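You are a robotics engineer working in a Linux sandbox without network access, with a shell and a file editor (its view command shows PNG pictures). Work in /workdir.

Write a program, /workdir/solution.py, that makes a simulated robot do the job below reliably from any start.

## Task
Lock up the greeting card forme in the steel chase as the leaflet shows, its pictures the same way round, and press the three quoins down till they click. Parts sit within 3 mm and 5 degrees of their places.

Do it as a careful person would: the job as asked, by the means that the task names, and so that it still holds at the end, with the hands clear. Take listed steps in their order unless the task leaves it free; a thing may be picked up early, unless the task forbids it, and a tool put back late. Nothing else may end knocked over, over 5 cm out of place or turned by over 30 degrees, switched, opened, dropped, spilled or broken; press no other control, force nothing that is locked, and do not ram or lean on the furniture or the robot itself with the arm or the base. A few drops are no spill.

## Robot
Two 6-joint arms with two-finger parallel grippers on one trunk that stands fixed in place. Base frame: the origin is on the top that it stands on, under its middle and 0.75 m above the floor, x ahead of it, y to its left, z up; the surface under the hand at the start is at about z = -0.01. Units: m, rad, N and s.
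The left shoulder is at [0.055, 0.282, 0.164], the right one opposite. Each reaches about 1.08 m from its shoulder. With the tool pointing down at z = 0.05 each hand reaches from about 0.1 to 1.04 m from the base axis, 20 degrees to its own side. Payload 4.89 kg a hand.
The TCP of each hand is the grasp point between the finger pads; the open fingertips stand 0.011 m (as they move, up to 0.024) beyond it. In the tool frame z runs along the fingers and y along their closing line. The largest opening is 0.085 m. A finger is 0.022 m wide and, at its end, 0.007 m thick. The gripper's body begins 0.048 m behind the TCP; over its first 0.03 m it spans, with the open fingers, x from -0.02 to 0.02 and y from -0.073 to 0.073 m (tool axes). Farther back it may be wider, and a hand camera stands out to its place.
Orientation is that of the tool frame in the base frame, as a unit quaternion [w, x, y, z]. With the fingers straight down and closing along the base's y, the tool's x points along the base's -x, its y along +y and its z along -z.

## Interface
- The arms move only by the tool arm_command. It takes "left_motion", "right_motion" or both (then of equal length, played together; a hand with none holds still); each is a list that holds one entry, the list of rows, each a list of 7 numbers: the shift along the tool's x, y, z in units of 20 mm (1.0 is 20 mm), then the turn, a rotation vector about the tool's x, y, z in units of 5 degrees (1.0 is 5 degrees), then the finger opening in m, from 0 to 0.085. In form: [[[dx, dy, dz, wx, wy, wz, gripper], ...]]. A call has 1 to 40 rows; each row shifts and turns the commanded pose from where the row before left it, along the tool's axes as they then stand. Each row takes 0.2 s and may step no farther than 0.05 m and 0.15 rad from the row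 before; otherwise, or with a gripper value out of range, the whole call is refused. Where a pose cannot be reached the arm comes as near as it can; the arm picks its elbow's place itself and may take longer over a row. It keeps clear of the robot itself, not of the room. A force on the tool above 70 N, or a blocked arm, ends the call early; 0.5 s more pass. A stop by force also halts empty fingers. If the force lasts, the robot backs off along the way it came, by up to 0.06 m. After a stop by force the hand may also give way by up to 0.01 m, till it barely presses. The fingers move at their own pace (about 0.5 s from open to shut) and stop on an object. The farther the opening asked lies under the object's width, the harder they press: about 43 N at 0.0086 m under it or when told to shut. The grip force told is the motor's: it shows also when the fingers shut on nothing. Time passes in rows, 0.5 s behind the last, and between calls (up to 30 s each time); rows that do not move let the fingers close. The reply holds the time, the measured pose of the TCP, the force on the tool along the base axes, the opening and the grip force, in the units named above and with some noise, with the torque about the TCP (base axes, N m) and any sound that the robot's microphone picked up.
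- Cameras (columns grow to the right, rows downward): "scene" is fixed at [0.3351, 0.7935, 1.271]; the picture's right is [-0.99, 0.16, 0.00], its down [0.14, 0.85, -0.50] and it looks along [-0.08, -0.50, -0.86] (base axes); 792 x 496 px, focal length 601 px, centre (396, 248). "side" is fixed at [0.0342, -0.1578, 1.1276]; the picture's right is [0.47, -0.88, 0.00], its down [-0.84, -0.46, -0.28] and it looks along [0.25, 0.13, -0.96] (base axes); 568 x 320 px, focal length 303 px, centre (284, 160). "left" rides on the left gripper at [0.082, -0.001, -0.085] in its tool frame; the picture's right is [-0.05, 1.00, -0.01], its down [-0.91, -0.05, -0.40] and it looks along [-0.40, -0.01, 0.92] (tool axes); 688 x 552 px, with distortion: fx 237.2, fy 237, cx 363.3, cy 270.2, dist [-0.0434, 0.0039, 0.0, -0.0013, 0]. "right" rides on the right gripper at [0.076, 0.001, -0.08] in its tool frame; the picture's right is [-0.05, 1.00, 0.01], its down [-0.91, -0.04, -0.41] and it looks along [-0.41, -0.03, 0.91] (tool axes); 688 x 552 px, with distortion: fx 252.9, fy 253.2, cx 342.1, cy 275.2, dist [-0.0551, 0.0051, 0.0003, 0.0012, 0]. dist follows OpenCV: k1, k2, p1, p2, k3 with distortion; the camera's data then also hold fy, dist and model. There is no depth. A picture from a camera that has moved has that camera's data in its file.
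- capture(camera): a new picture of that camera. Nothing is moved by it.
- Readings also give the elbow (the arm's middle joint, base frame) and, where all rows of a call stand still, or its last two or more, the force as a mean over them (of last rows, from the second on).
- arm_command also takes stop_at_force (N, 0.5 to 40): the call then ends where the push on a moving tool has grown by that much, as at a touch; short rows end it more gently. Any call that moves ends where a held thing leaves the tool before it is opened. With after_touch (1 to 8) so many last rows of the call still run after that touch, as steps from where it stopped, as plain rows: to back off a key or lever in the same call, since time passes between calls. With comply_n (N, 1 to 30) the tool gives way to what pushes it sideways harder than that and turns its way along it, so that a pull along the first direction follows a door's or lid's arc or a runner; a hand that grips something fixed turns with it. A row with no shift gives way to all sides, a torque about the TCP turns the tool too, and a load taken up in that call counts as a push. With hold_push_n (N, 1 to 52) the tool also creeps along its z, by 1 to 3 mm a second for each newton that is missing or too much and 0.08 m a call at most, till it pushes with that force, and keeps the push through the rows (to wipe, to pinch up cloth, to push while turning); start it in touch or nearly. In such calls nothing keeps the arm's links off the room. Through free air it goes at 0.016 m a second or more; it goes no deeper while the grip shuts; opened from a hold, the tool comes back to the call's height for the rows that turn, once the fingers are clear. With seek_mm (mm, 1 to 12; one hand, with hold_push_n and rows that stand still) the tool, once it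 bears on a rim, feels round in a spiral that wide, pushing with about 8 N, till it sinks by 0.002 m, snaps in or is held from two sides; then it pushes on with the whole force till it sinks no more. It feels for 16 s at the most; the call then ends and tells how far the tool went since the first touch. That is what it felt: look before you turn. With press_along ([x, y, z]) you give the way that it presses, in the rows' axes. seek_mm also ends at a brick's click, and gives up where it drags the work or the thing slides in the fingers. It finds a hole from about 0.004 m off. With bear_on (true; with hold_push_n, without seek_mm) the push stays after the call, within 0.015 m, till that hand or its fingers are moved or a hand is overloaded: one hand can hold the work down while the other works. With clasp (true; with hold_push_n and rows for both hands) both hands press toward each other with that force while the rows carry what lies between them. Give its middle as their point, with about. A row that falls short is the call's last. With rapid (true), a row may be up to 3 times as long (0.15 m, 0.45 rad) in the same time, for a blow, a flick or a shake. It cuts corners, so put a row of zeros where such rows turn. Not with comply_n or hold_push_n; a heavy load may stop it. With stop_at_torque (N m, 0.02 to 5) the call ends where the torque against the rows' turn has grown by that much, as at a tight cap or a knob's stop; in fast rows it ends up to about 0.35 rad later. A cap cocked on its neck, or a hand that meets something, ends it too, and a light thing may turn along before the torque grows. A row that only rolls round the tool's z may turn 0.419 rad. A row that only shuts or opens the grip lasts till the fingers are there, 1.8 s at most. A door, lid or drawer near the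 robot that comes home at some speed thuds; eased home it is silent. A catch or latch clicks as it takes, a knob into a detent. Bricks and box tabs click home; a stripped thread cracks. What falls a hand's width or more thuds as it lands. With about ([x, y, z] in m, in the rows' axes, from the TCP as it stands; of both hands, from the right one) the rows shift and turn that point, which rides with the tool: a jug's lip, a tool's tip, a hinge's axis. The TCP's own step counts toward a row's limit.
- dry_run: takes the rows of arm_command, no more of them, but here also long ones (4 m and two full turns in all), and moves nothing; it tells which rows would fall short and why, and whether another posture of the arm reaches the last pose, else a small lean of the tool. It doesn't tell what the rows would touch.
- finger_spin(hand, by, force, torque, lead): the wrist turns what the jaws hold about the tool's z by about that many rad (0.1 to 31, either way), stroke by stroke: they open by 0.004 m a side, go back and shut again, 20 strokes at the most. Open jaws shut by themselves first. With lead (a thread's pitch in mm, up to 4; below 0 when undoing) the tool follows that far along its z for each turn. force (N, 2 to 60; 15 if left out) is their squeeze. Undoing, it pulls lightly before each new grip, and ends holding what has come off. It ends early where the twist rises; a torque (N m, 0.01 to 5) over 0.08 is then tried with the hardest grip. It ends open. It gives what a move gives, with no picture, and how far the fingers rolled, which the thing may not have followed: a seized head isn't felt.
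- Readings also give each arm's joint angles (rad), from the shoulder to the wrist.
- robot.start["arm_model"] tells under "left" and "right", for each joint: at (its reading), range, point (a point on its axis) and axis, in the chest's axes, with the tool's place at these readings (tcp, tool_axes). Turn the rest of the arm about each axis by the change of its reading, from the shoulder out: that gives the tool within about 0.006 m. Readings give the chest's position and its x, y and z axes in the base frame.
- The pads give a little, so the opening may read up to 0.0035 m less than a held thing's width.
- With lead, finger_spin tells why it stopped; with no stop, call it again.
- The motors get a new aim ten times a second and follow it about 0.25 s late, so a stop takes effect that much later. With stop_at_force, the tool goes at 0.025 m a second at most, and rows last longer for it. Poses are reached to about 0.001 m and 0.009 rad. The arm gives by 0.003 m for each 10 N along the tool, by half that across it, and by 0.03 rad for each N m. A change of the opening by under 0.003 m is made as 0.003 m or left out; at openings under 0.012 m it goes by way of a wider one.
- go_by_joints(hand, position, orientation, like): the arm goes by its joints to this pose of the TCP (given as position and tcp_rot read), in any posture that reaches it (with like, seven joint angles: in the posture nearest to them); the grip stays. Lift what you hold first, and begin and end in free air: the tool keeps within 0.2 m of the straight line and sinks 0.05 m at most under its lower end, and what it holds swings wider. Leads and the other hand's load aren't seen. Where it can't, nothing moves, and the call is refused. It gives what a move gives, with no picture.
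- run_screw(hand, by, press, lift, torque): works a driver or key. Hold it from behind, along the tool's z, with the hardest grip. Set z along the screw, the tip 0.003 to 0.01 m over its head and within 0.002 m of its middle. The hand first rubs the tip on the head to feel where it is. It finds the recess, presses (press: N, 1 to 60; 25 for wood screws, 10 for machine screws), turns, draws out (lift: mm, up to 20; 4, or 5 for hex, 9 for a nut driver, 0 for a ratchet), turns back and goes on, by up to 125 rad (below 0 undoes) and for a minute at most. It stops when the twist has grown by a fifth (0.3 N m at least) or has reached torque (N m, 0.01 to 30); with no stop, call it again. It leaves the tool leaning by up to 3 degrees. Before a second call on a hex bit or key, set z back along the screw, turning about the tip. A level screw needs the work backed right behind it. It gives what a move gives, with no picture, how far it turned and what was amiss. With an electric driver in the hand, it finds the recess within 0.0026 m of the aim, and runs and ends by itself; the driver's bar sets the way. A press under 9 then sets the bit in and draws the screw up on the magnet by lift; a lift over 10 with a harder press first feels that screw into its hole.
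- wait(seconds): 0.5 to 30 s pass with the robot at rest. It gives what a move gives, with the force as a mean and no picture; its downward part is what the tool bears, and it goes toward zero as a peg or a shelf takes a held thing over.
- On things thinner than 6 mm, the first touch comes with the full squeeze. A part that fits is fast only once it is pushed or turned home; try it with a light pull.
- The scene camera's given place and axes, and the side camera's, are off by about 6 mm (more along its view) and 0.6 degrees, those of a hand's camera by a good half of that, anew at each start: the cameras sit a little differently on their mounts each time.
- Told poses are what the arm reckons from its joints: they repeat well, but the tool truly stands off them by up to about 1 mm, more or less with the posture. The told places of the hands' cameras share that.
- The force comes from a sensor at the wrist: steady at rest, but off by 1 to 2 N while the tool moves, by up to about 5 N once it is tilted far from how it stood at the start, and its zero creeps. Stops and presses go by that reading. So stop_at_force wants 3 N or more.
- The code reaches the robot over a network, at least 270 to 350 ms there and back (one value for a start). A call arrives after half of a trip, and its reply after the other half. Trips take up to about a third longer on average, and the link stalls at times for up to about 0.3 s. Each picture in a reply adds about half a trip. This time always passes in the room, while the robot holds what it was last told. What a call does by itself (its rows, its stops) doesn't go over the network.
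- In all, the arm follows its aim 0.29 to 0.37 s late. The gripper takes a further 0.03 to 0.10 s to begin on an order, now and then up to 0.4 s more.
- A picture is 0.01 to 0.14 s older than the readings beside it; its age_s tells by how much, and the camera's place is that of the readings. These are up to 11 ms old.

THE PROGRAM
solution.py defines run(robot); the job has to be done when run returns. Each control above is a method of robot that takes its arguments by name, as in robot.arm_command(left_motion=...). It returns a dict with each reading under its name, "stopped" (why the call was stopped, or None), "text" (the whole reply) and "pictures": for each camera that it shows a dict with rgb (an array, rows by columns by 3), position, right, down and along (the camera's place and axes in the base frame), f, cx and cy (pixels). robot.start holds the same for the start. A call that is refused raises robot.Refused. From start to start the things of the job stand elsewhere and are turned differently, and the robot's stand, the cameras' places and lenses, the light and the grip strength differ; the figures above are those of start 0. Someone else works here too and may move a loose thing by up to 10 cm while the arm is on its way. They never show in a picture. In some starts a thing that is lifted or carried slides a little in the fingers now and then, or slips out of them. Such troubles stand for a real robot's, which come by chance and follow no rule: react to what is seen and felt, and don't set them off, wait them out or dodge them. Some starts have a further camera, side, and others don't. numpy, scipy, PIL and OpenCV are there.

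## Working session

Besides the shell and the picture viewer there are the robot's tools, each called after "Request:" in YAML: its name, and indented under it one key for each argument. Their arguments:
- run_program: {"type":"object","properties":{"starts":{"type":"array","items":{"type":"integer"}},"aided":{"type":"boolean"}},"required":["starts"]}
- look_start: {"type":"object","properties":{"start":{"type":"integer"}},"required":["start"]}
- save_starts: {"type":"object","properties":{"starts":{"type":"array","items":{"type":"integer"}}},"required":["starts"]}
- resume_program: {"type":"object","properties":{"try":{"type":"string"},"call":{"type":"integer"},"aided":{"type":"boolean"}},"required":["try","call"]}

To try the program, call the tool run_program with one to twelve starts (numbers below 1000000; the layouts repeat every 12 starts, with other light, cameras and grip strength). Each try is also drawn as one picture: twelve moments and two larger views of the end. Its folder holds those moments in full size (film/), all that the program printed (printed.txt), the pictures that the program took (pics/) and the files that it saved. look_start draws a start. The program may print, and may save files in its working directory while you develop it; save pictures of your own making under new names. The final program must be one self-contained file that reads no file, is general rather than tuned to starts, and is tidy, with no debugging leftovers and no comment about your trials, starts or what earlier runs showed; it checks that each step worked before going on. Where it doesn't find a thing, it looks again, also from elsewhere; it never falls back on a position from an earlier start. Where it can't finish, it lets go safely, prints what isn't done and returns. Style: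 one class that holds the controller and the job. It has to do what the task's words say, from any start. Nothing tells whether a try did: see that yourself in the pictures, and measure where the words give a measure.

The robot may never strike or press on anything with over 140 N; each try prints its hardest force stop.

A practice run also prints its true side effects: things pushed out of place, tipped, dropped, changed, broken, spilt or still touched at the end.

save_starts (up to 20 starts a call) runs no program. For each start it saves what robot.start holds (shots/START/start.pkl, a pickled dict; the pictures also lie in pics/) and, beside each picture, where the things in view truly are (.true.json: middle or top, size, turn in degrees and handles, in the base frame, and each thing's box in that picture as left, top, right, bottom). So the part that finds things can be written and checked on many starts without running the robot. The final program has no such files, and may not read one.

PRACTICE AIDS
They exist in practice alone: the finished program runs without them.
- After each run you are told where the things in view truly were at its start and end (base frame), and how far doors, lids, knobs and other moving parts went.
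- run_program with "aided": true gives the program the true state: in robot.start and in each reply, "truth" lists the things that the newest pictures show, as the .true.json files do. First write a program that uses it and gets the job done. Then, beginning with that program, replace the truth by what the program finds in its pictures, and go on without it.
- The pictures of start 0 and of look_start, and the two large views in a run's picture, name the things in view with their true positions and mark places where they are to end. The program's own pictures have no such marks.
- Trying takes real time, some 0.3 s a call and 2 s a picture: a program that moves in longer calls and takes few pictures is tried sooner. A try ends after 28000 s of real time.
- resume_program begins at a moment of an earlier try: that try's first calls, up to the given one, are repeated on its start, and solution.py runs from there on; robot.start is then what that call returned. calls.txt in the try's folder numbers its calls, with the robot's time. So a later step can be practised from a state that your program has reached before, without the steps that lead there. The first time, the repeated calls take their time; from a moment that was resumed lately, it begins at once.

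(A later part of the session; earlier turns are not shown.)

Request:
run_program:
  starts: [6,11,0,14]

```text
start 6: the program ran to its end; ended at 1353 s after 500 calls; force stops 0; side effects: none; picture: runs/017_start6/film.png
truly, at the start (base frame, m): long wooden stick middle [0.15, -0.093, -0.001], turned -106.0 degrees; copper lantern die middle [0.134, 0.185, 0.002], turned 176.0 degrees; green spacer middle [0.278, -0.285, 0.0], turned 120.0 degrees; big brass die middle [0.35, -0.456, 0.002], turned -37.0 degrees; green spacer middle [0.204, -0.268, 0.0], turned 96.0 degrees; copper lantern die middle [0.319, 0.156, 0.002], turned 115.0 degrees; long wooden stick middle [0.415, 0.285, -0.001], turned -93.0 degrees; black quad middle [0.463, -0.097, 0.0], turned -116.0 degrees; long brass die middle [0.37, -0.227, 0.002], turned 68.0 degrees; small coin die middle [0.447, -0.347, 0.002], turned -107.0 degrees; black quad middle [0.465, -0.202, 0.0], turned 14.0 degrees; long wooden stick middle [0.332, 0.349, -0.001], turned -53.0 degrees; dark side stick middle [0.456, 0.071, -0.001], turned 163.0 degrees; red spring quoin middle [0.441, -0.022, 0.0], turned 174.0 degrees; red spring quoin middle [0.457, -0.405, 0.0], turned -67.0 degrees; blue spring quoin middle [0.41, 0.14, 0.0], turned -95.0 degrees
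truly, at the end (base frame, m): long wooden stick middle [0.307, -0.033, 0.003], turned 93.0 degrees; copper lantern die middle [0.341, -0.093, 0.006], turned -87.0 degrees; green spacer middle [0.335, 0.006, 0.004], turned 93.0 degrees; big brass die middle [0.337, -0.031, 0.006], turned -87.0 degrees; green spacer middle [0.339, -0.069, 0.004], turned 93.0 degrees; copper lantern die middle [0.334, 0.031, 0.006], turned -87.0 degrees; long wooden stick middle [0.27, -0.036, 0.003], turned 93.0 degrees; black quad middle [0.285, 0.034, 0.004], turned -177.0 degrees; long brass die middle [0.288, -0.023, 0.006], turned -87.0 degrees; small coin die middle [0.291, -0.08, 0.006], turned -87.0 degrees; black quad middle [0.292, -0.102, 0.004], turned 3.0 degrees; long wooden stick middle [0.367, -0.03, 0.003], turned -87.0 degrees; dark side stick middle [0.323, -0.12, 0.003], turned 93.0 degrees; red spring quoin middle [0.25, -0.08, 0.004], turned 93.0 degrees; red spring quoin middle [0.246, 0.003, 0.004], turned -87.0 degrees; blue spring quoin middle [0.324, -0.141, 0.004], turned -87.0 degrees
The forme is locked up and all three quoins have clicked.
calls 500 pictures 102 cpu 162 clock 1352.7

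start 11: the program ran to its end; ended at 1419 s after 524 calls; force stops 0; side effects: none; picture: runs/017_start11/film.png
truly, at the start (base frame, m): long wooden stick middle [0.352, 0.212, 0.003], turned -162.0 degrees; copper lantern die middle [0.146, 0.232, 0.006], turned 118.0 degrees; green spacer middle [0.108, -0.255, 0.004], turned 77.0 degrees; big brass die middle [0.442, -0.327, 0.006], turned -40.0 degrees; green spacer middle [0.197, -0.256, 0.004], turned -82.0 degrees; copper lantern die middle [0.301, -0.559, 0.006], turned -132.0 degrees; long wooden stick middle [0.343, 0.082, 0.003], turned -97.0 degrees; black quad middle [0.439, -0.103, 0.004], turned -119.0 degrees; long brass die middle [0.516, -0.276, 0.006], turned 72.0 degrees; small coin die middle [0.286, -0.274, 0.006], turned 179.0 degrees; black quad middle [0.344, -0.482, 0.004], turned -135.0 degrees; long wooden stick middle [0.165, 0.013, 0.003], turned 96.0 degrees; dark side stick middle [0.109, -0.11, 0.003], turned -17.0 degrees; red spring quoin middle [0.195, 0.144, 0.004], turned 48.0 degrees; red spring quoin middle [0.416, -0.206, 0.004], turned -107.0 degrees; blue spring quoin middle [0.434, 0.315, 0.004], turned 110.0 degrees
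truly, at the end (base frame, m): long wooden stick middle [0.297, -0.102, 0.007], turned 97.0 degrees; copper lantern die middle [0.32, -0.036, 0.01], turned -83.0 degrees; green spacer middle [0.332, -0.136, 0.008], turned -83.0 degrees; big brass die middle [0.327, -0.098, 0.01], turned -83.0 degrees; green spacer middle [0.323, -0.06, 0.008], turned -83.0 degrees; copper lantern die middle [0.334, -0.161, 0.01], turned -83.0 degrees; long wooden stick middle [0.357, -0.095, 0.008], turned 97.0 degrees; black quad middle [0.286, -0.173, 0.008], turned -173.0 degrees; long brass die middle [0.277, -0.093, 0.01], turned -83.0 degrees; small coin die middle [0.283, -0.15, 0.01], turned 97.0 degrees; black quad middle [0.27, -0.036, 0.008], turned -173.0 degrees; long wooden stick middle [0.259, -0.107, 0.007], turned -83.0 degrees; dark side stick middle [0.318, -0.189, 0.007], turned -83.0 degrees; red spring quoin middle [0.242, -0.153, 0.009], turned -83.0 degrees; red spring quoin middle [0.232, -0.069, 0.009], turned -84.0 degrees; blue spring quoin middle [0.32, -0.21, 0.009], turned 97.0 degrees
The forme is locked up and all three quoins have clicked.
calls 524 pictures 116 cpu 137 clock 1418.8

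start 0: the program ran to its end; ended at 1528 s after 587 calls; force stops 0; side effects: none; picture: runs/017_start0/film.png
truly, at the start (base frame, m): long wooden stick middle [0.185, 0.17, -0.001], turned 83.0 degrees; copper lantern die middle [0.237, -0.478, 0.002], turned -96.0 degrees; green spacer middle [0.459, -0.072, 0.0], turned 102.0 degrees; big brass die middle [0.296, -0.325, 0.002], turned -115.0 degrees; green spacer middle [0.229, 0.246, 0.0], turned 175.0 degrees; copper lantern die middle [0.375, -0.179, 0.002], turned -116.0 degrees; long wooden stick middle [0.444, 0.071, -0.001], turned -60.0 degrees; black quad middle [0.339, -0.368, 0.0], turned 80.0 degrees; long brass die middle [0.296, -0.216, 0.002], turned 149.0 degrees; small coin die middle [0.101, -0.001, 0.002], turned -111.0 degrees; black quad middle [0.195, -0.329, 0.0], turned -17.0 degrees; long wooden stick middle [0.226, 0.461, -0.001], turned -82.0 degrees; dark side stick middle [0.5, 0.323, -0.001], turned -74.0 degrees; red spring quoin middle [0.462, -0.325, 0.0], turned -135.0 degrees; red spring quoin middle [0.186, 0.298, 0.0], turned 2.0 degrees; blue spring quoin middle [0.488, -0.26, 0.0], turned 118.0 degrees
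truly, at the end (base frame, m): long wooden stick middle [0.265, 0.001, 0.004], turned -82.0 degrees; copper lantern die middle [0.347, -0.055, 0.007], turned -82.0 degrees; green spacer middle [0.331, 0.053, 0.005], turned 98.0 degrees; big brass die middle [0.337, 0.012, 0.007], turned -82.0 degrees; green spacer middle [0.343, -0.028, 0.005], turned -82.0 degrees; copper lantern die middle [0.327, 0.079, 0.007], turned -82.0 degrees; long wooden stick middle [0.369, 0.016, 0.004], turned -82.0 degrees; black quad middle [0.295, -0.068, 0.005], turned 98.0 degrees; long brass die middle [0.283, 0.017, 0.007], turned -82.0 degrees; small coin die middle [0.292, -0.044, 0.007], turned 98.0 degrees; black quad middle [0.274, 0.077, 0.005], turned -82.0 degrees; long wooden stick middle [0.305, 0.007, 0.004], turned -82.0 degrees; dark side stick middle [0.33, -0.085, 0.004], turned -82.0 degrees; red spring quoin middle [0.235, 0.04, 0.005], turned 98.0 degrees; red spring quoin middle [0.248, -0.049, 0.005], turned -82.0 degrees; blue spring quoin middle [0.333, -0.107, 0.005], turned 99.0 degrees
The forme is locked up and all three quoins have clicked.
calls 587 pictures 117 cpu 131 clock 1528.1

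start 14: the program ran to its end; ended at 729 s after 264 calls; force stops 0; side effects: none; picture: runs/017_start14/film.png
truly, at the start (base frame, m): long wooden stick middle [0.203, 0.23, 0.002], turned -68.0 degrees; copper lantern die middle [0.226, 0.4, 0.005], turned 102.0 degrees; green spacer middle [0.313, -0.276, 0.003], turned 49.0 degrees; big brass die middle [0.108, -0.298, 0.005], turned -53.0 degrees; green spacer middle [0.362, -0.217, 0.003], turned 68.0 degrees; copper lantern die middle [0.256, -0.203, 0.005], turned -119.0 degrees; long wooden stick middle [0.389, 0.181, 0.002], turned 166.0 degrees; black quad middle [0.15, 0.371, 0.003], turned 103.0 degrees; long brass die middle [0.075, -0.176, 0.005], turned 144.0 degrees; small coin die middle [0.333, -0.456, 0.005], turned 157.0 degrees; black quad middle [0.387, -0.153, 0.003], turned 144.0 degrees; long wooden stick middle [0.346, 0.403, 0.002], turned 41.0 degrees; dark side stick middle [0.254, 0.263, 0.002], turned -1.0 degrees; red spring quoin middle [0.065, 0.276, 0.003], turned 50.0 degrees; red spring quoin middle [0.382, 0.106, 0.003], turned -93.0 degrees; blue spring quoin middle [0.418, -0.022, 0.003], turned 84.0 degrees
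truly, at the end (base frame, m): long wooden stick middle [0.277, 0.009, 0.007], turned -84.0 degrees; copper lantern die middle [0.315, -0.051, 0.01], turned -84.0 degrees; green spacer middle [0.304, 0.051, 0.008], turned -84.0 degrees; big brass die middle [0.308, 0.012, 0.01], turned -84.0 degrees; green spacer middle [0.312, -0.026, 0.008], turned -84.0 degrees; copper lantern die middle [0.301, 0.075, 0.01], turned -84.0 degrees; long wooden stick middle [0.338, 0.015, 0.007], turned 96.0 degrees; long brass die middle [0.075, -0.176, 0.005], turned 144.0 degrees; small coin die middle [0.333, -0.456, 0.005], turned 157.0 degrees; black quad middle [0.387, -0.153, 0.003], turned 144.0 degrees; long wooden stick middle [0.346, 0.403, 0.002], turned 41.0 degrees; dark side stick middle [0.254, 0.263, 0.002], turned -1.0 degrees; red spring quoin middle [0.382, 0.106, 0.003], turned -93.0 degrees; blue spring quoin middle [0.418, -0.022, 0.003], turned 84.0 degrees
Not done: the black quad is out of reach; 9 parts are not placed and the forme is not locked
calls 264 pictures 55 cpu 84 clock 728.4
```

```bash
cd /workdir && ls && ls dev && wc -l dev/p*.py && ls -d runs/* tries/* 2>/dev/null | tail -20; cat lg.sh; cat build.py
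```

```text
a1.py
an1.py
an2.py
avg.py
build.py
cartons.pkl
ch1.py
ch2.py
ch3.py
ch4.py
chases.pkl
col.py
det.pkl
dev
ds.py
faces.pkl
geo.py
leaflets.pkl
lf.py
lg.sh
mkart.py
mkresume.py
mont.py
off.py
old
pics
runs
rv.py
shots
show.py
solution.py
start0
t1.py
t2.py
t3.py
t4.py
t5.py
t6.py
t7.py
t8.py
tab.py
v1.py
v2.py
v3.py
base.py
collect.py
collect_full.py
debug.py
finger.py
known.py
p0_head.py
p1_kin.py
p2_view.py
p3_chase.py
p4_art.py
p4_kinds.py
p5_parts.py
p5_stray.py
p6_plan.py
p7_job.py
p8_work.py
peek.py
quoin.py
resume.py
slips.py
tip.py
traces.py
   61 dev/p0_head.py
  174 dev/p1_kin.py
  113 dev/p2_view.py
   86 dev/p3_chase.py
   68 dev/p4_art.py
   42 dev/p4_kinds.py
  240 dev/p5_parts.py
  189 dev/p5_stray.py
  122 dev/p6_plan.py
  457 dev/p7_job.py
  306 dev/p8_work.py
    4 dev/peek.py
 1862 total
runs/011_start0
runs/011_start11
runs/011_start3
runs/011_start4
runs/011_start5
runs/011_start6
runs/012_start11
runs/013_start11
runs/014_start16
runs/014_start3
runs/015_start3
runs/016_start16
runs/016_start20
runs/016_start23
runs/016_start3
runs/016_start5
runs/017_start0
runs/017_start11
runs/017_start14
runs/017_start6
#!/bin/bash
# lg.sh run pattern
grep -hE "$2" runs/$1/log.txt | sed 's/score //; s/sight //; s/, / /g; s/the commanded pose.*got//; s/the force on the tool changed by as much as was asked/touch/' | cut -c1-${3:-130}
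import glob,sys
s=''.join(open(f).read() for f in sorted(glob.glob('/workdir/dev/p[0-9]*.py')))
if len(sys.argv)>1:
    s=s[:s.index('def run(robot):')]+open('/workdir/dev/debug.py').read().replace('TRACES',''.join(open(f'/workdir/dev/{n}.py').read() for n in sys.argv[1:]))
compile(s,'solution.py','exec');open('/workdir/solution.py','w').write(s);print(len(s.split('\n')),'lines')
```

```bash
cd /workdir && cat dev/p0_head.py dev/p1_kin.py dev/p6_plan.py
```

```text
"""Locks up the greeting card forme in the steel chase and presses the quoins home.

Lengths are in metres and angles in radians unless a name says otherwise.
"""
import itertools
from types import SimpleNamespace as Record

import cv2
import numpy as np
from scipy import ndimage
from scipy.optimize import approx_fprime, least_squares
from scipy.spatial.transform import Rotation

MM = 0.001
HANDS = ("left", "right")
OTHER = {"left": "right", "right": "left"}
SIDE = {"left": 1.0, "right": -1.0}
OPEN = 0.085
UP = np.array([0.0, 0.0, 1.0])


# ---------------------------------------------------------------- geometry

def turn(axis, angle):
    """Rotation matrices about base axis 0, 1 or 2, for one angle or many."""
    angle = np.asarray(angle, float)
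    i, j = (axis + 1) % 3, (axis + 2) % 3
    out = np.zeros(angle.shape + (3, 3))
    out[..., axis, axis] = 1
    out[..., i, i] = out[..., j, j] = np.cos(angle)
    out[..., j, i] = np.sin(angle)
    out[..., i, j] = -np.sin(angle)
    return out


def from_rotvec(vector):
    return Rotation.from_rotvec(vector).as_matrix()


def to_rotvec(matrix):
    return Rotation.from_matrix(matrix).as_rotvec()


def wrap(angle, period=2 * np.pi):
    return (angle + period / 2) % period - period / 2


def norm(vectors):
    return np.linalg.norm(vectors, axis=-1)


def tool_axes(heading, lean=0.0):
    """Tool pointing down, its camera facing along heading; lean swings the tips that way."""
    return turn(2, heading) @ turn(1, -np.asarray(lean)) @ np.diag([-1.0, 1.0, -1.0])


def tip_length(opening):
    """How far the fingertips stand beyond the TCP at this opening."""
    return np.sqrt(0.0575 ** 2 - (min(opening, OPEN) / 2 - 0.0057) ** 2) - 0.033


# ---------------------------------------------------------------- arms
# A stance fixes one arm: (swing of the shoulder, reach and height of the wrist, pitch and
# roll of the tool, last joint). The right arm is treated as the mirror image of the left.

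SHOULDER = np.array([0.06, 0.42, 0.164])
UPPER_ARM, FOREARM, WRIST, HAND, ASIDE = 0.425, 0.392, 0.1, 0.242, 0.134
STANCE_WEIGHT = np.array([0.5, 1.0, 1.0, 0.3, 0.3, 0.12])


def stance_of(hand, position, axes):
    """Inverse kinematics, for one tool pose or many."""
    mirror = np.array([1.0, SIDE[hand], 1.0])
    axes = axes * mirror[:, None] * mirror
    wrist = position * mirror - HAND * axes[..., 2]
    x, y = wrist[..., 0] - SHOULDER[0], wrist[..., 1] - SHOULDER[1]
    reach = np.sqrt(np.maximum(x * x + y * y - ASIDE ** 2, 0))
    swing = wrap(np.arctan2(y, x) + np.arctan2(ASIDE, reach))
    local = turn(2, -swing) @ axes @ tool_axes(0)
    pitch = np.arctan2(local[..., 0, 2], local[..., 2, 2])
    roll = -np.arcsin(np.clip(local[..., 1, 2], -1, 1))
    rest = turn(0, -roll) @ turn(1, -pitch) @ local
    last = np.arctan2(rest[..., 1, 0], rest[..., 0, 0])
    return np.stack(np.broadcast_arrays(swing, reach, wrist[..., 2], pitch, roll, last), -1)


def pose_of(hand, stance):
    """Forward kinematics, for one stance or many."""
    swing, reach, height, pitch, roll, last = np.moveaxis(np.asarray(stance, float), -1, 0)
    plane = turn(2, swing)
    axes = plane @ turn(1, pitch) @ turn(0, roll) @ tool_axes(last)
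    wrist = SHOULDER + plane[..., 0] * reach[..., None] - plane[..., 1] * ASIDE
    wrist[..., 2] = height
    mirror = np.array([1.0, SIDE[hand], 1.0])
    return (wrist + HAND * axes[..., 2]) * mirror, axes * mirror[:, None] * mirror


def chain(a, b, radius, count):
    """Balls (x, y, z, radius) in a row from a to b."""
    a, b = np.broadcast_arrays(np.asarray(a, float), np.asarray(b, float))
    centres = a[..., None, :] + (b - a)[..., None, :] * np.linspace(0, 1, count)[:, None]
    return np.concatenate([centres, np.full(centres.shape[:-1] + (1,), radius)], -1)


MAST = np.vstack([chain([0, 0, 0.0], [0, 0, 0.05], 0.06, 3),
                  chain([-0.13, 0, 0.1], [0.045, 0, 0.1], 0.034, 8),
                  chain([0, 0, 0.12], [-0.19, 0, 0.9], 0.03, 24)])


def gripper_balls(opening):
    """Balls that cover the gripper, in the tool's frame; the last four cover the fingertips."""
    half, tip = opening / 2, tip_length(opening)
    jaw = [(0.018, -0.075, 0.028), (0.053, -0.072, 0.021), (0.036 + half / 2, tip - 0.072, 0.02),
           (half + 0.016, tip - 0.052, 0.02), (half + 0.008, tip - 0.03, 0.014), (half + 0.004, tip - 0.011, 0.011)]
    return np.vstack([chain([0, 0, -HAND - 0.045], [0, 0, -0.115], 0.042, 8),
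                      [[0.078, 0, -0.097, 0.03], [0.05, 0, -0.11, 0.02], [-0.044, 0, -0.1, 0.03]],
                      [[0, side * y, z, radius] for y, z, radius in jaw for side in (-1, 1)]])


def finger_points(opening):
    """Points on the fingers' surfaces, in the tool's frame."""
    profile = ((0, 7.5), (3, 7.5), (6, 8), (7.5, 13), (11, 15), (15, 17), (20, 17), (28, 18), (36, 20))
    return np.array([[x * MM, side * (opening / 2 + share * thickness * MM), tip_length(opening) - height * MM]
                     for height, thickness in profile for side in (-1, 1) for share in (0, 0.5, 1)
                     for x in ((-11, 11) if share == 0.5 else (-11, -5.5, 0, 5.5, 11))])


def carried(local, position, axes):
    """Points or balls of the tool's frame in the base frame, for one tool pose or many."""
    moved = position[..., None, :] + local[:, :3] @ np.swapaxes(axes, -1, -2)
    return np.concatenate([moved, np.broadcast_to(local[:, 3:], moved.shape[:-1] + (local.shape[1] - 3,))], -1)


def arm_balls(hand, stances, opening):
    """Balls that cover an arm in each stance, and whether the joints allow that stance."""
    swing, reach, height, pitch, roll, last = stances.T
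    plane = turn(2, swing)
    mirror = np.array([1.0, SIDE[hand], 1.0])

    def at(ahead, aside, above):
        local = np.stack(np.broadcast_arrays(ahead, aside, above, swing)[:3], -1)
        return (SHOULDER + np.einsum("nij,nj->ni", plane, local)) * mirror

    x, z = reach - WRIST * np.cos(pitch), height - SHOULDER[2] + WRIST * np.sin(pitch)
    span = np.maximum(np.hypot(x, z), MM)
    cosine = (UPPER_ARM ** 2 + span ** 2 - FOREARM ** 2) / (2 * UPPER_ARM * span)
    lift = np.arctan2(x, z) - np.arccos(np.clip(cosine, -1, 1))
    ex, ez = UPPER_ARM * np.sin(lift), UPPER_ARM * np.cos(lift)
    allowed = ((span > 0.135) & (span < 0.803) & (lift > -1.55) & (reach > 0.08)
               & (abs(swing) < 2.9) & (abs(last) < 3.0) & (abs(roll) < 1.15))
    position, axes = pose_of(hand, stances)
    wrist = position - HAND * axes[..., 2]
    knee = at(x, -ASIDE, z)
    return Record(
        allowed=allowed, position=position, axes=axes,
        root=np.concatenate([chain(at(0, 0, -0.16), at(0, 0, -0.13), 0.062, 2),
                             chain(at(0, 0, -0.09), at(0, 0, 0.032), 0.066, 4),
                             chain(at(0, -0.04, 0), at(0, -0.165, 0), 0.066, 4),
                             chain(at(0, -0.138, 0), at(ex, -0.138, ez), 0.054, 11)], 1),
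        elbow=chain(at(ex, -0.16, ez), at(ex, -0.007, ez), 0.066, 5),
        forearm=chain(at(ex, -0.007, ez), at(x, -0.007, z), 0.044, 12),
        wrist=np.concatenate([chain(at(x, 0.025, z), knee, 0.045, 6),
                              chain(knee - 0.5 * (wrist - knee), wrist, 0.045, 6)], 1),
        hand=carried(gripper_balls(opening), position, axes))


def all_balls(arm):
    return np.concatenate([arm.root, arm.elbow, arm.forearm, arm.wrist, arm.hand], 1)


def lowest(balls):
    return (balls[..., 2] - balls[..., 3]).min(-1)


def gap(a, b):
    """Least distance between two sets of balls, for each stance."""
    p, q = a[..., :3], b[..., :3]
    square = (p * p).sum(-1)[..., None] + (q * q).sum(-1)[..., None, :] - 2 * p @ np.swapaxes(q, -1, -2)
    return (np.sqrt(np.maximum(square, 0)) - a[..., 3:] - b[..., None, :, 3]).min((-1, -2))


def own_gap(arm):
    """Clearance of an arm from itself and from the mast."""
    outer = np.concatenate([arm.forearm[:, 7:], arm.wrist, arm.hand], 1)
    return np.minimum.reduce([gap(outer[:, 5:], arm.root), gap(outer[:, :5], arm.root[:, :10]),
                              gap(arm.hand[:, 5:], arm.forearm), gap(all_balls(arm), MAST) + 0.01])


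def between(a, b, step=0.012):
    count = int(np.ceil(abs((b - a) * STANCE_WEIGHT).sum() / step)) + 1
    return np.linspace(a, b, max(count, 2))


def find_route(start, goal, is_free, rng):
    """Stances from start to goal whose straight links are free, or None."""
    def linked(a, b):
        return is_free(between(a, b, 0.08)).all() and is_free(between(a, b)).all()

    def length(route):
        return sum(norm((b - a) * STANCE_WEIGHT) for a, b in zip(route, route[1:]))

    if linked(start, goal):
        return [start, goal]
    trees = [[[start]], [[goal]]]
    routes = []
    for attempt in range(900):
        mine, theirs = trees[attempt % 2], trees[1 - attempt % 2]
        spread = np.array([0.4, 0.15, 0.12, 0.0, 0.0, 0.5]) * rng.uniform(0.3, 1.5)
        share = rng.uniform(size=6)
        share[4] = share[3]
        aim = start + (goal - start) * share + rng.normal(size=6) * spread + [0, 0, 0.06, 0, 0, 0]
        branch = min(mine, key=lambda b: norm((b[-1] - aim) * STANCE_WEIGHT))
        steps = between(branch[-1], aim)
        reached = np.argmin(np.append(is_free(steps), False))
        if reached < 4:
            continue
        branch = branch + [steps[reached - 2]]
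        mine.append(branch)
        near = min(theirs, key=lambda b: norm((b[-1] - branch[-1]) * STANCE_WEIGHT))
        for other in (theirs[0], near):
            if linked(branch[-1], other[-1]):
                routes.append((branch + other[::-1])[::1 - 2 * (attempt % 2)])
                break
        if len(routes) >= 5:
            break
    if not routes:
        return None
    route, short = min(routes, key=length), [start]
    while len(route) > 1:
        far = next(i for i in range(len(route) - 1, 0, -1) if i == 1 or linked(route[0], route[i]))
        route = route[far:]
        short.append(route[0])
    return short


# ---------------------------------------------------------------- grips
# A grip is the tool's position and axes in the frame of the part that it holds.

WIDEST = 0.072
LIFT = 0.045 * UP


def chase_boxes(chase):
    """The chase's four bars, its two bolted lugs and the pins that guide the quoins."""
    length, width = BED / 2
    rim = RIM_WIDTH / 2
    blocks = [((side * (length + rim), 0), (RIM_WIDTH, BED[1] + 2 * RIM_WIDTH), RIM_HEIGHT) for side in (-1, 1)]
    blocks += [((0, side * (width + rim)), (BED[0], RIM_WIDTH), RIM_HEIGHT) for side in (-1, 1)]
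    blocks += [((0, side * (width + 26 * MM)), (30 * MM, 26 * MM), 5 * MM) for side in (-1, 1)]
    blocks += [((6.5 * MM - length, y * MM), (13 * MM, 3 * MM), 6 * MM) for y in (93, 35, 5, -53)]
    blocks += [((x * MM, 6.5 * MM - width), (3 * MM, 13 * MM), 6 * MM) for x in (38, -10)]
    axes = turn(2, chase.yaw)
    return [make_box(chase.centre + axes @ [*middle, (top - BED_THICKNESS) / 2] * chase.scale, axes,
                     np.array([*size, top + BED_THICKNESS]) * chase.scale) for middle, size, top in blocks]


def ground_boxes(chase):
    """The table and the chase's bed."""
    return [make_box(chase.centre - UP * (BED_THICKNESS + 0.5), np.eye(3), [3, 3, 1]),
            make_box(chase.centre - UP * BED_THICKNESS / 2, turn(2, chase.yaw), [*BED * chase.scale, BED_THICKNESS])]


def least_distance(boxes, points):
    """Least distance of each set of points or balls from the boxes."""
    radii = points[..., 3:].sum(-1)
    least = np.ones(points.shape[:-2])
    for box in boxes:
        least = np.minimum(least, (box_distance(box, points[..., :3]) - radii).min(-1))
    return least


def corners_of(box):
    return on_box(box, SIGNS / 2)


def tool_at(part, grip):
    return part.centre + part.axes @ grip.position, part.axes @ grip.axes


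def part_at(part, grip, position, axes):
    """The held part when the tool has this pose."""
    part_axes = axes @ grip.axes.T
    return make_box(position - part_axes @ grip.position, part_axes, part.size, kind=part.kind)


def standing(part):
    """The same box with its axes reordered so that the last one points up."""
    order = np.roll(np.arange(3), -1 - np.argmax(abs(part.axes[2])))
    sign = np.sign(part.axes[2, order[2]])
    return make_box(part.centre, part.axes[:, order] * [1, sign, sign], part.size[order])


def rise_over(part):
    """The way up from a grip till the fingers are well clear of the part."""
    return LIFT + UP * max(0.0, standing(part).size[2] / 2 - 0.012)


def turns_left(part):
    """How many quarter turns between the fingers it takes to set a part upright."""
    up = np.argmax(abs(part.axes[2]))
    if up == 2:
        return 0 if part.axes[2, 2] > 0 else 2
    return 1 if part.size[1 - up] < WIDEST else 2


def make_grip(part, tips, axes, width, cost, swing=0.0):
    """A grip from the fingertips' place and the tool's axes in the frame of the standing part."""
    into_part = part.axes.T @ standing(part).axes
    return Record(position=into_part @ (tips - axes[:, 2] * tip_length(width)), axes=into_part @ axes,
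                  width=width, cost=cost, swing=swing)


def carrying_grips(part, leans=(0, -0.25, 0.25, -0.5, -0.75), askew=((0, 0),)):
    """Grips that carry a part as it lies. Askew are the twists and rolls that the jaws take out."""
    grips, size = [], standing(part).size
    for quarter, lean, offset, tips, (twist, roll) in itertools.product(
            range(4), leans, np.arange(-66, 67, 6) * MM, (6.5 * MM, 8.5 * MM, 10.5 * MM), askew):
        length, width = size[quarter % 2], size[1 - quarter % 2]
        if width > WIDEST or abs(offset) > max(0, length / 2 - 0.009) or size[2] - tips < 5 * MM:
            continue
        frame = turn(2, quarter * np.pi / 2)
        height = max(tips, size[2] - 0.025) - size[2] / 2 + 0.006 * abs(np.sin(lean))
        cost = 4 * abs(lean) + 8 * abs(twist) + 8 * abs(roll) + 50 * abs(offset) + 150 * tips + 0.2 * (width > length)
        grips.append(make_grip(part, frame @ [offset, 0, height], frame @ turn(0, roll) @ tool_axes(twist, lean),
                               width, cost))
    return grips


def turning_grips(part):
    """Slanting grips whose swing by a quarter turn brings a fallen part nearer to upright."""
    grips, size = [], standing(part).size
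    for quarter, lean in itertools.product(range(4), (-0.87, 0.7, -1.0, 0.57)):
        length, width = size[quarter % 2], size[1 - quarter % 2]
        ahead = min(5 * MM, length / 2 - 0.011 * np.cos(lean) - 3 * MM) * np.sign(lean)
        down = min(5 * MM, size[2] / 2 - 0.011 * abs(np.sin(lean)) - 3 * MM)
        grips.append(make_grip(part, turn(2, quarter * np.pi / 2) @ [ahead, 0, -down],
                               tool_axes(quarter * np.pi / 2, lean), width, 10 * width, np.sign(lean) * np.pi / 2))
    return [grip for grip in grips if grip.width < WIDEST and turns_left(swung(part, grip)) < turns_left(part)]


def swung(part, grip):
    """A part as it lies flat after the swing of a grip."""
    axes = flattened(part.axes[None])[0] @ from_rotvec(grip.swing * grip.axes[:, 1])
    return make_box(part.centre, axes, part.size, kind=part.kind)


def waist_shares(size):
    """Shares of points all round a box at half its height, a few millimetres apart."""
    corners = np.c_[CORNERS, np.zeros(4)]
    return np.vstack([np.linspace(a, b, int(norm((b - a) * size) / 0.004) + 2)
                      for a, b in zip(corners, np.roll(corners, -1, 0))])


def yaw_of(box):
    return np.arctan2(box.axes[1, 0], box.axes[0, 0])
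```

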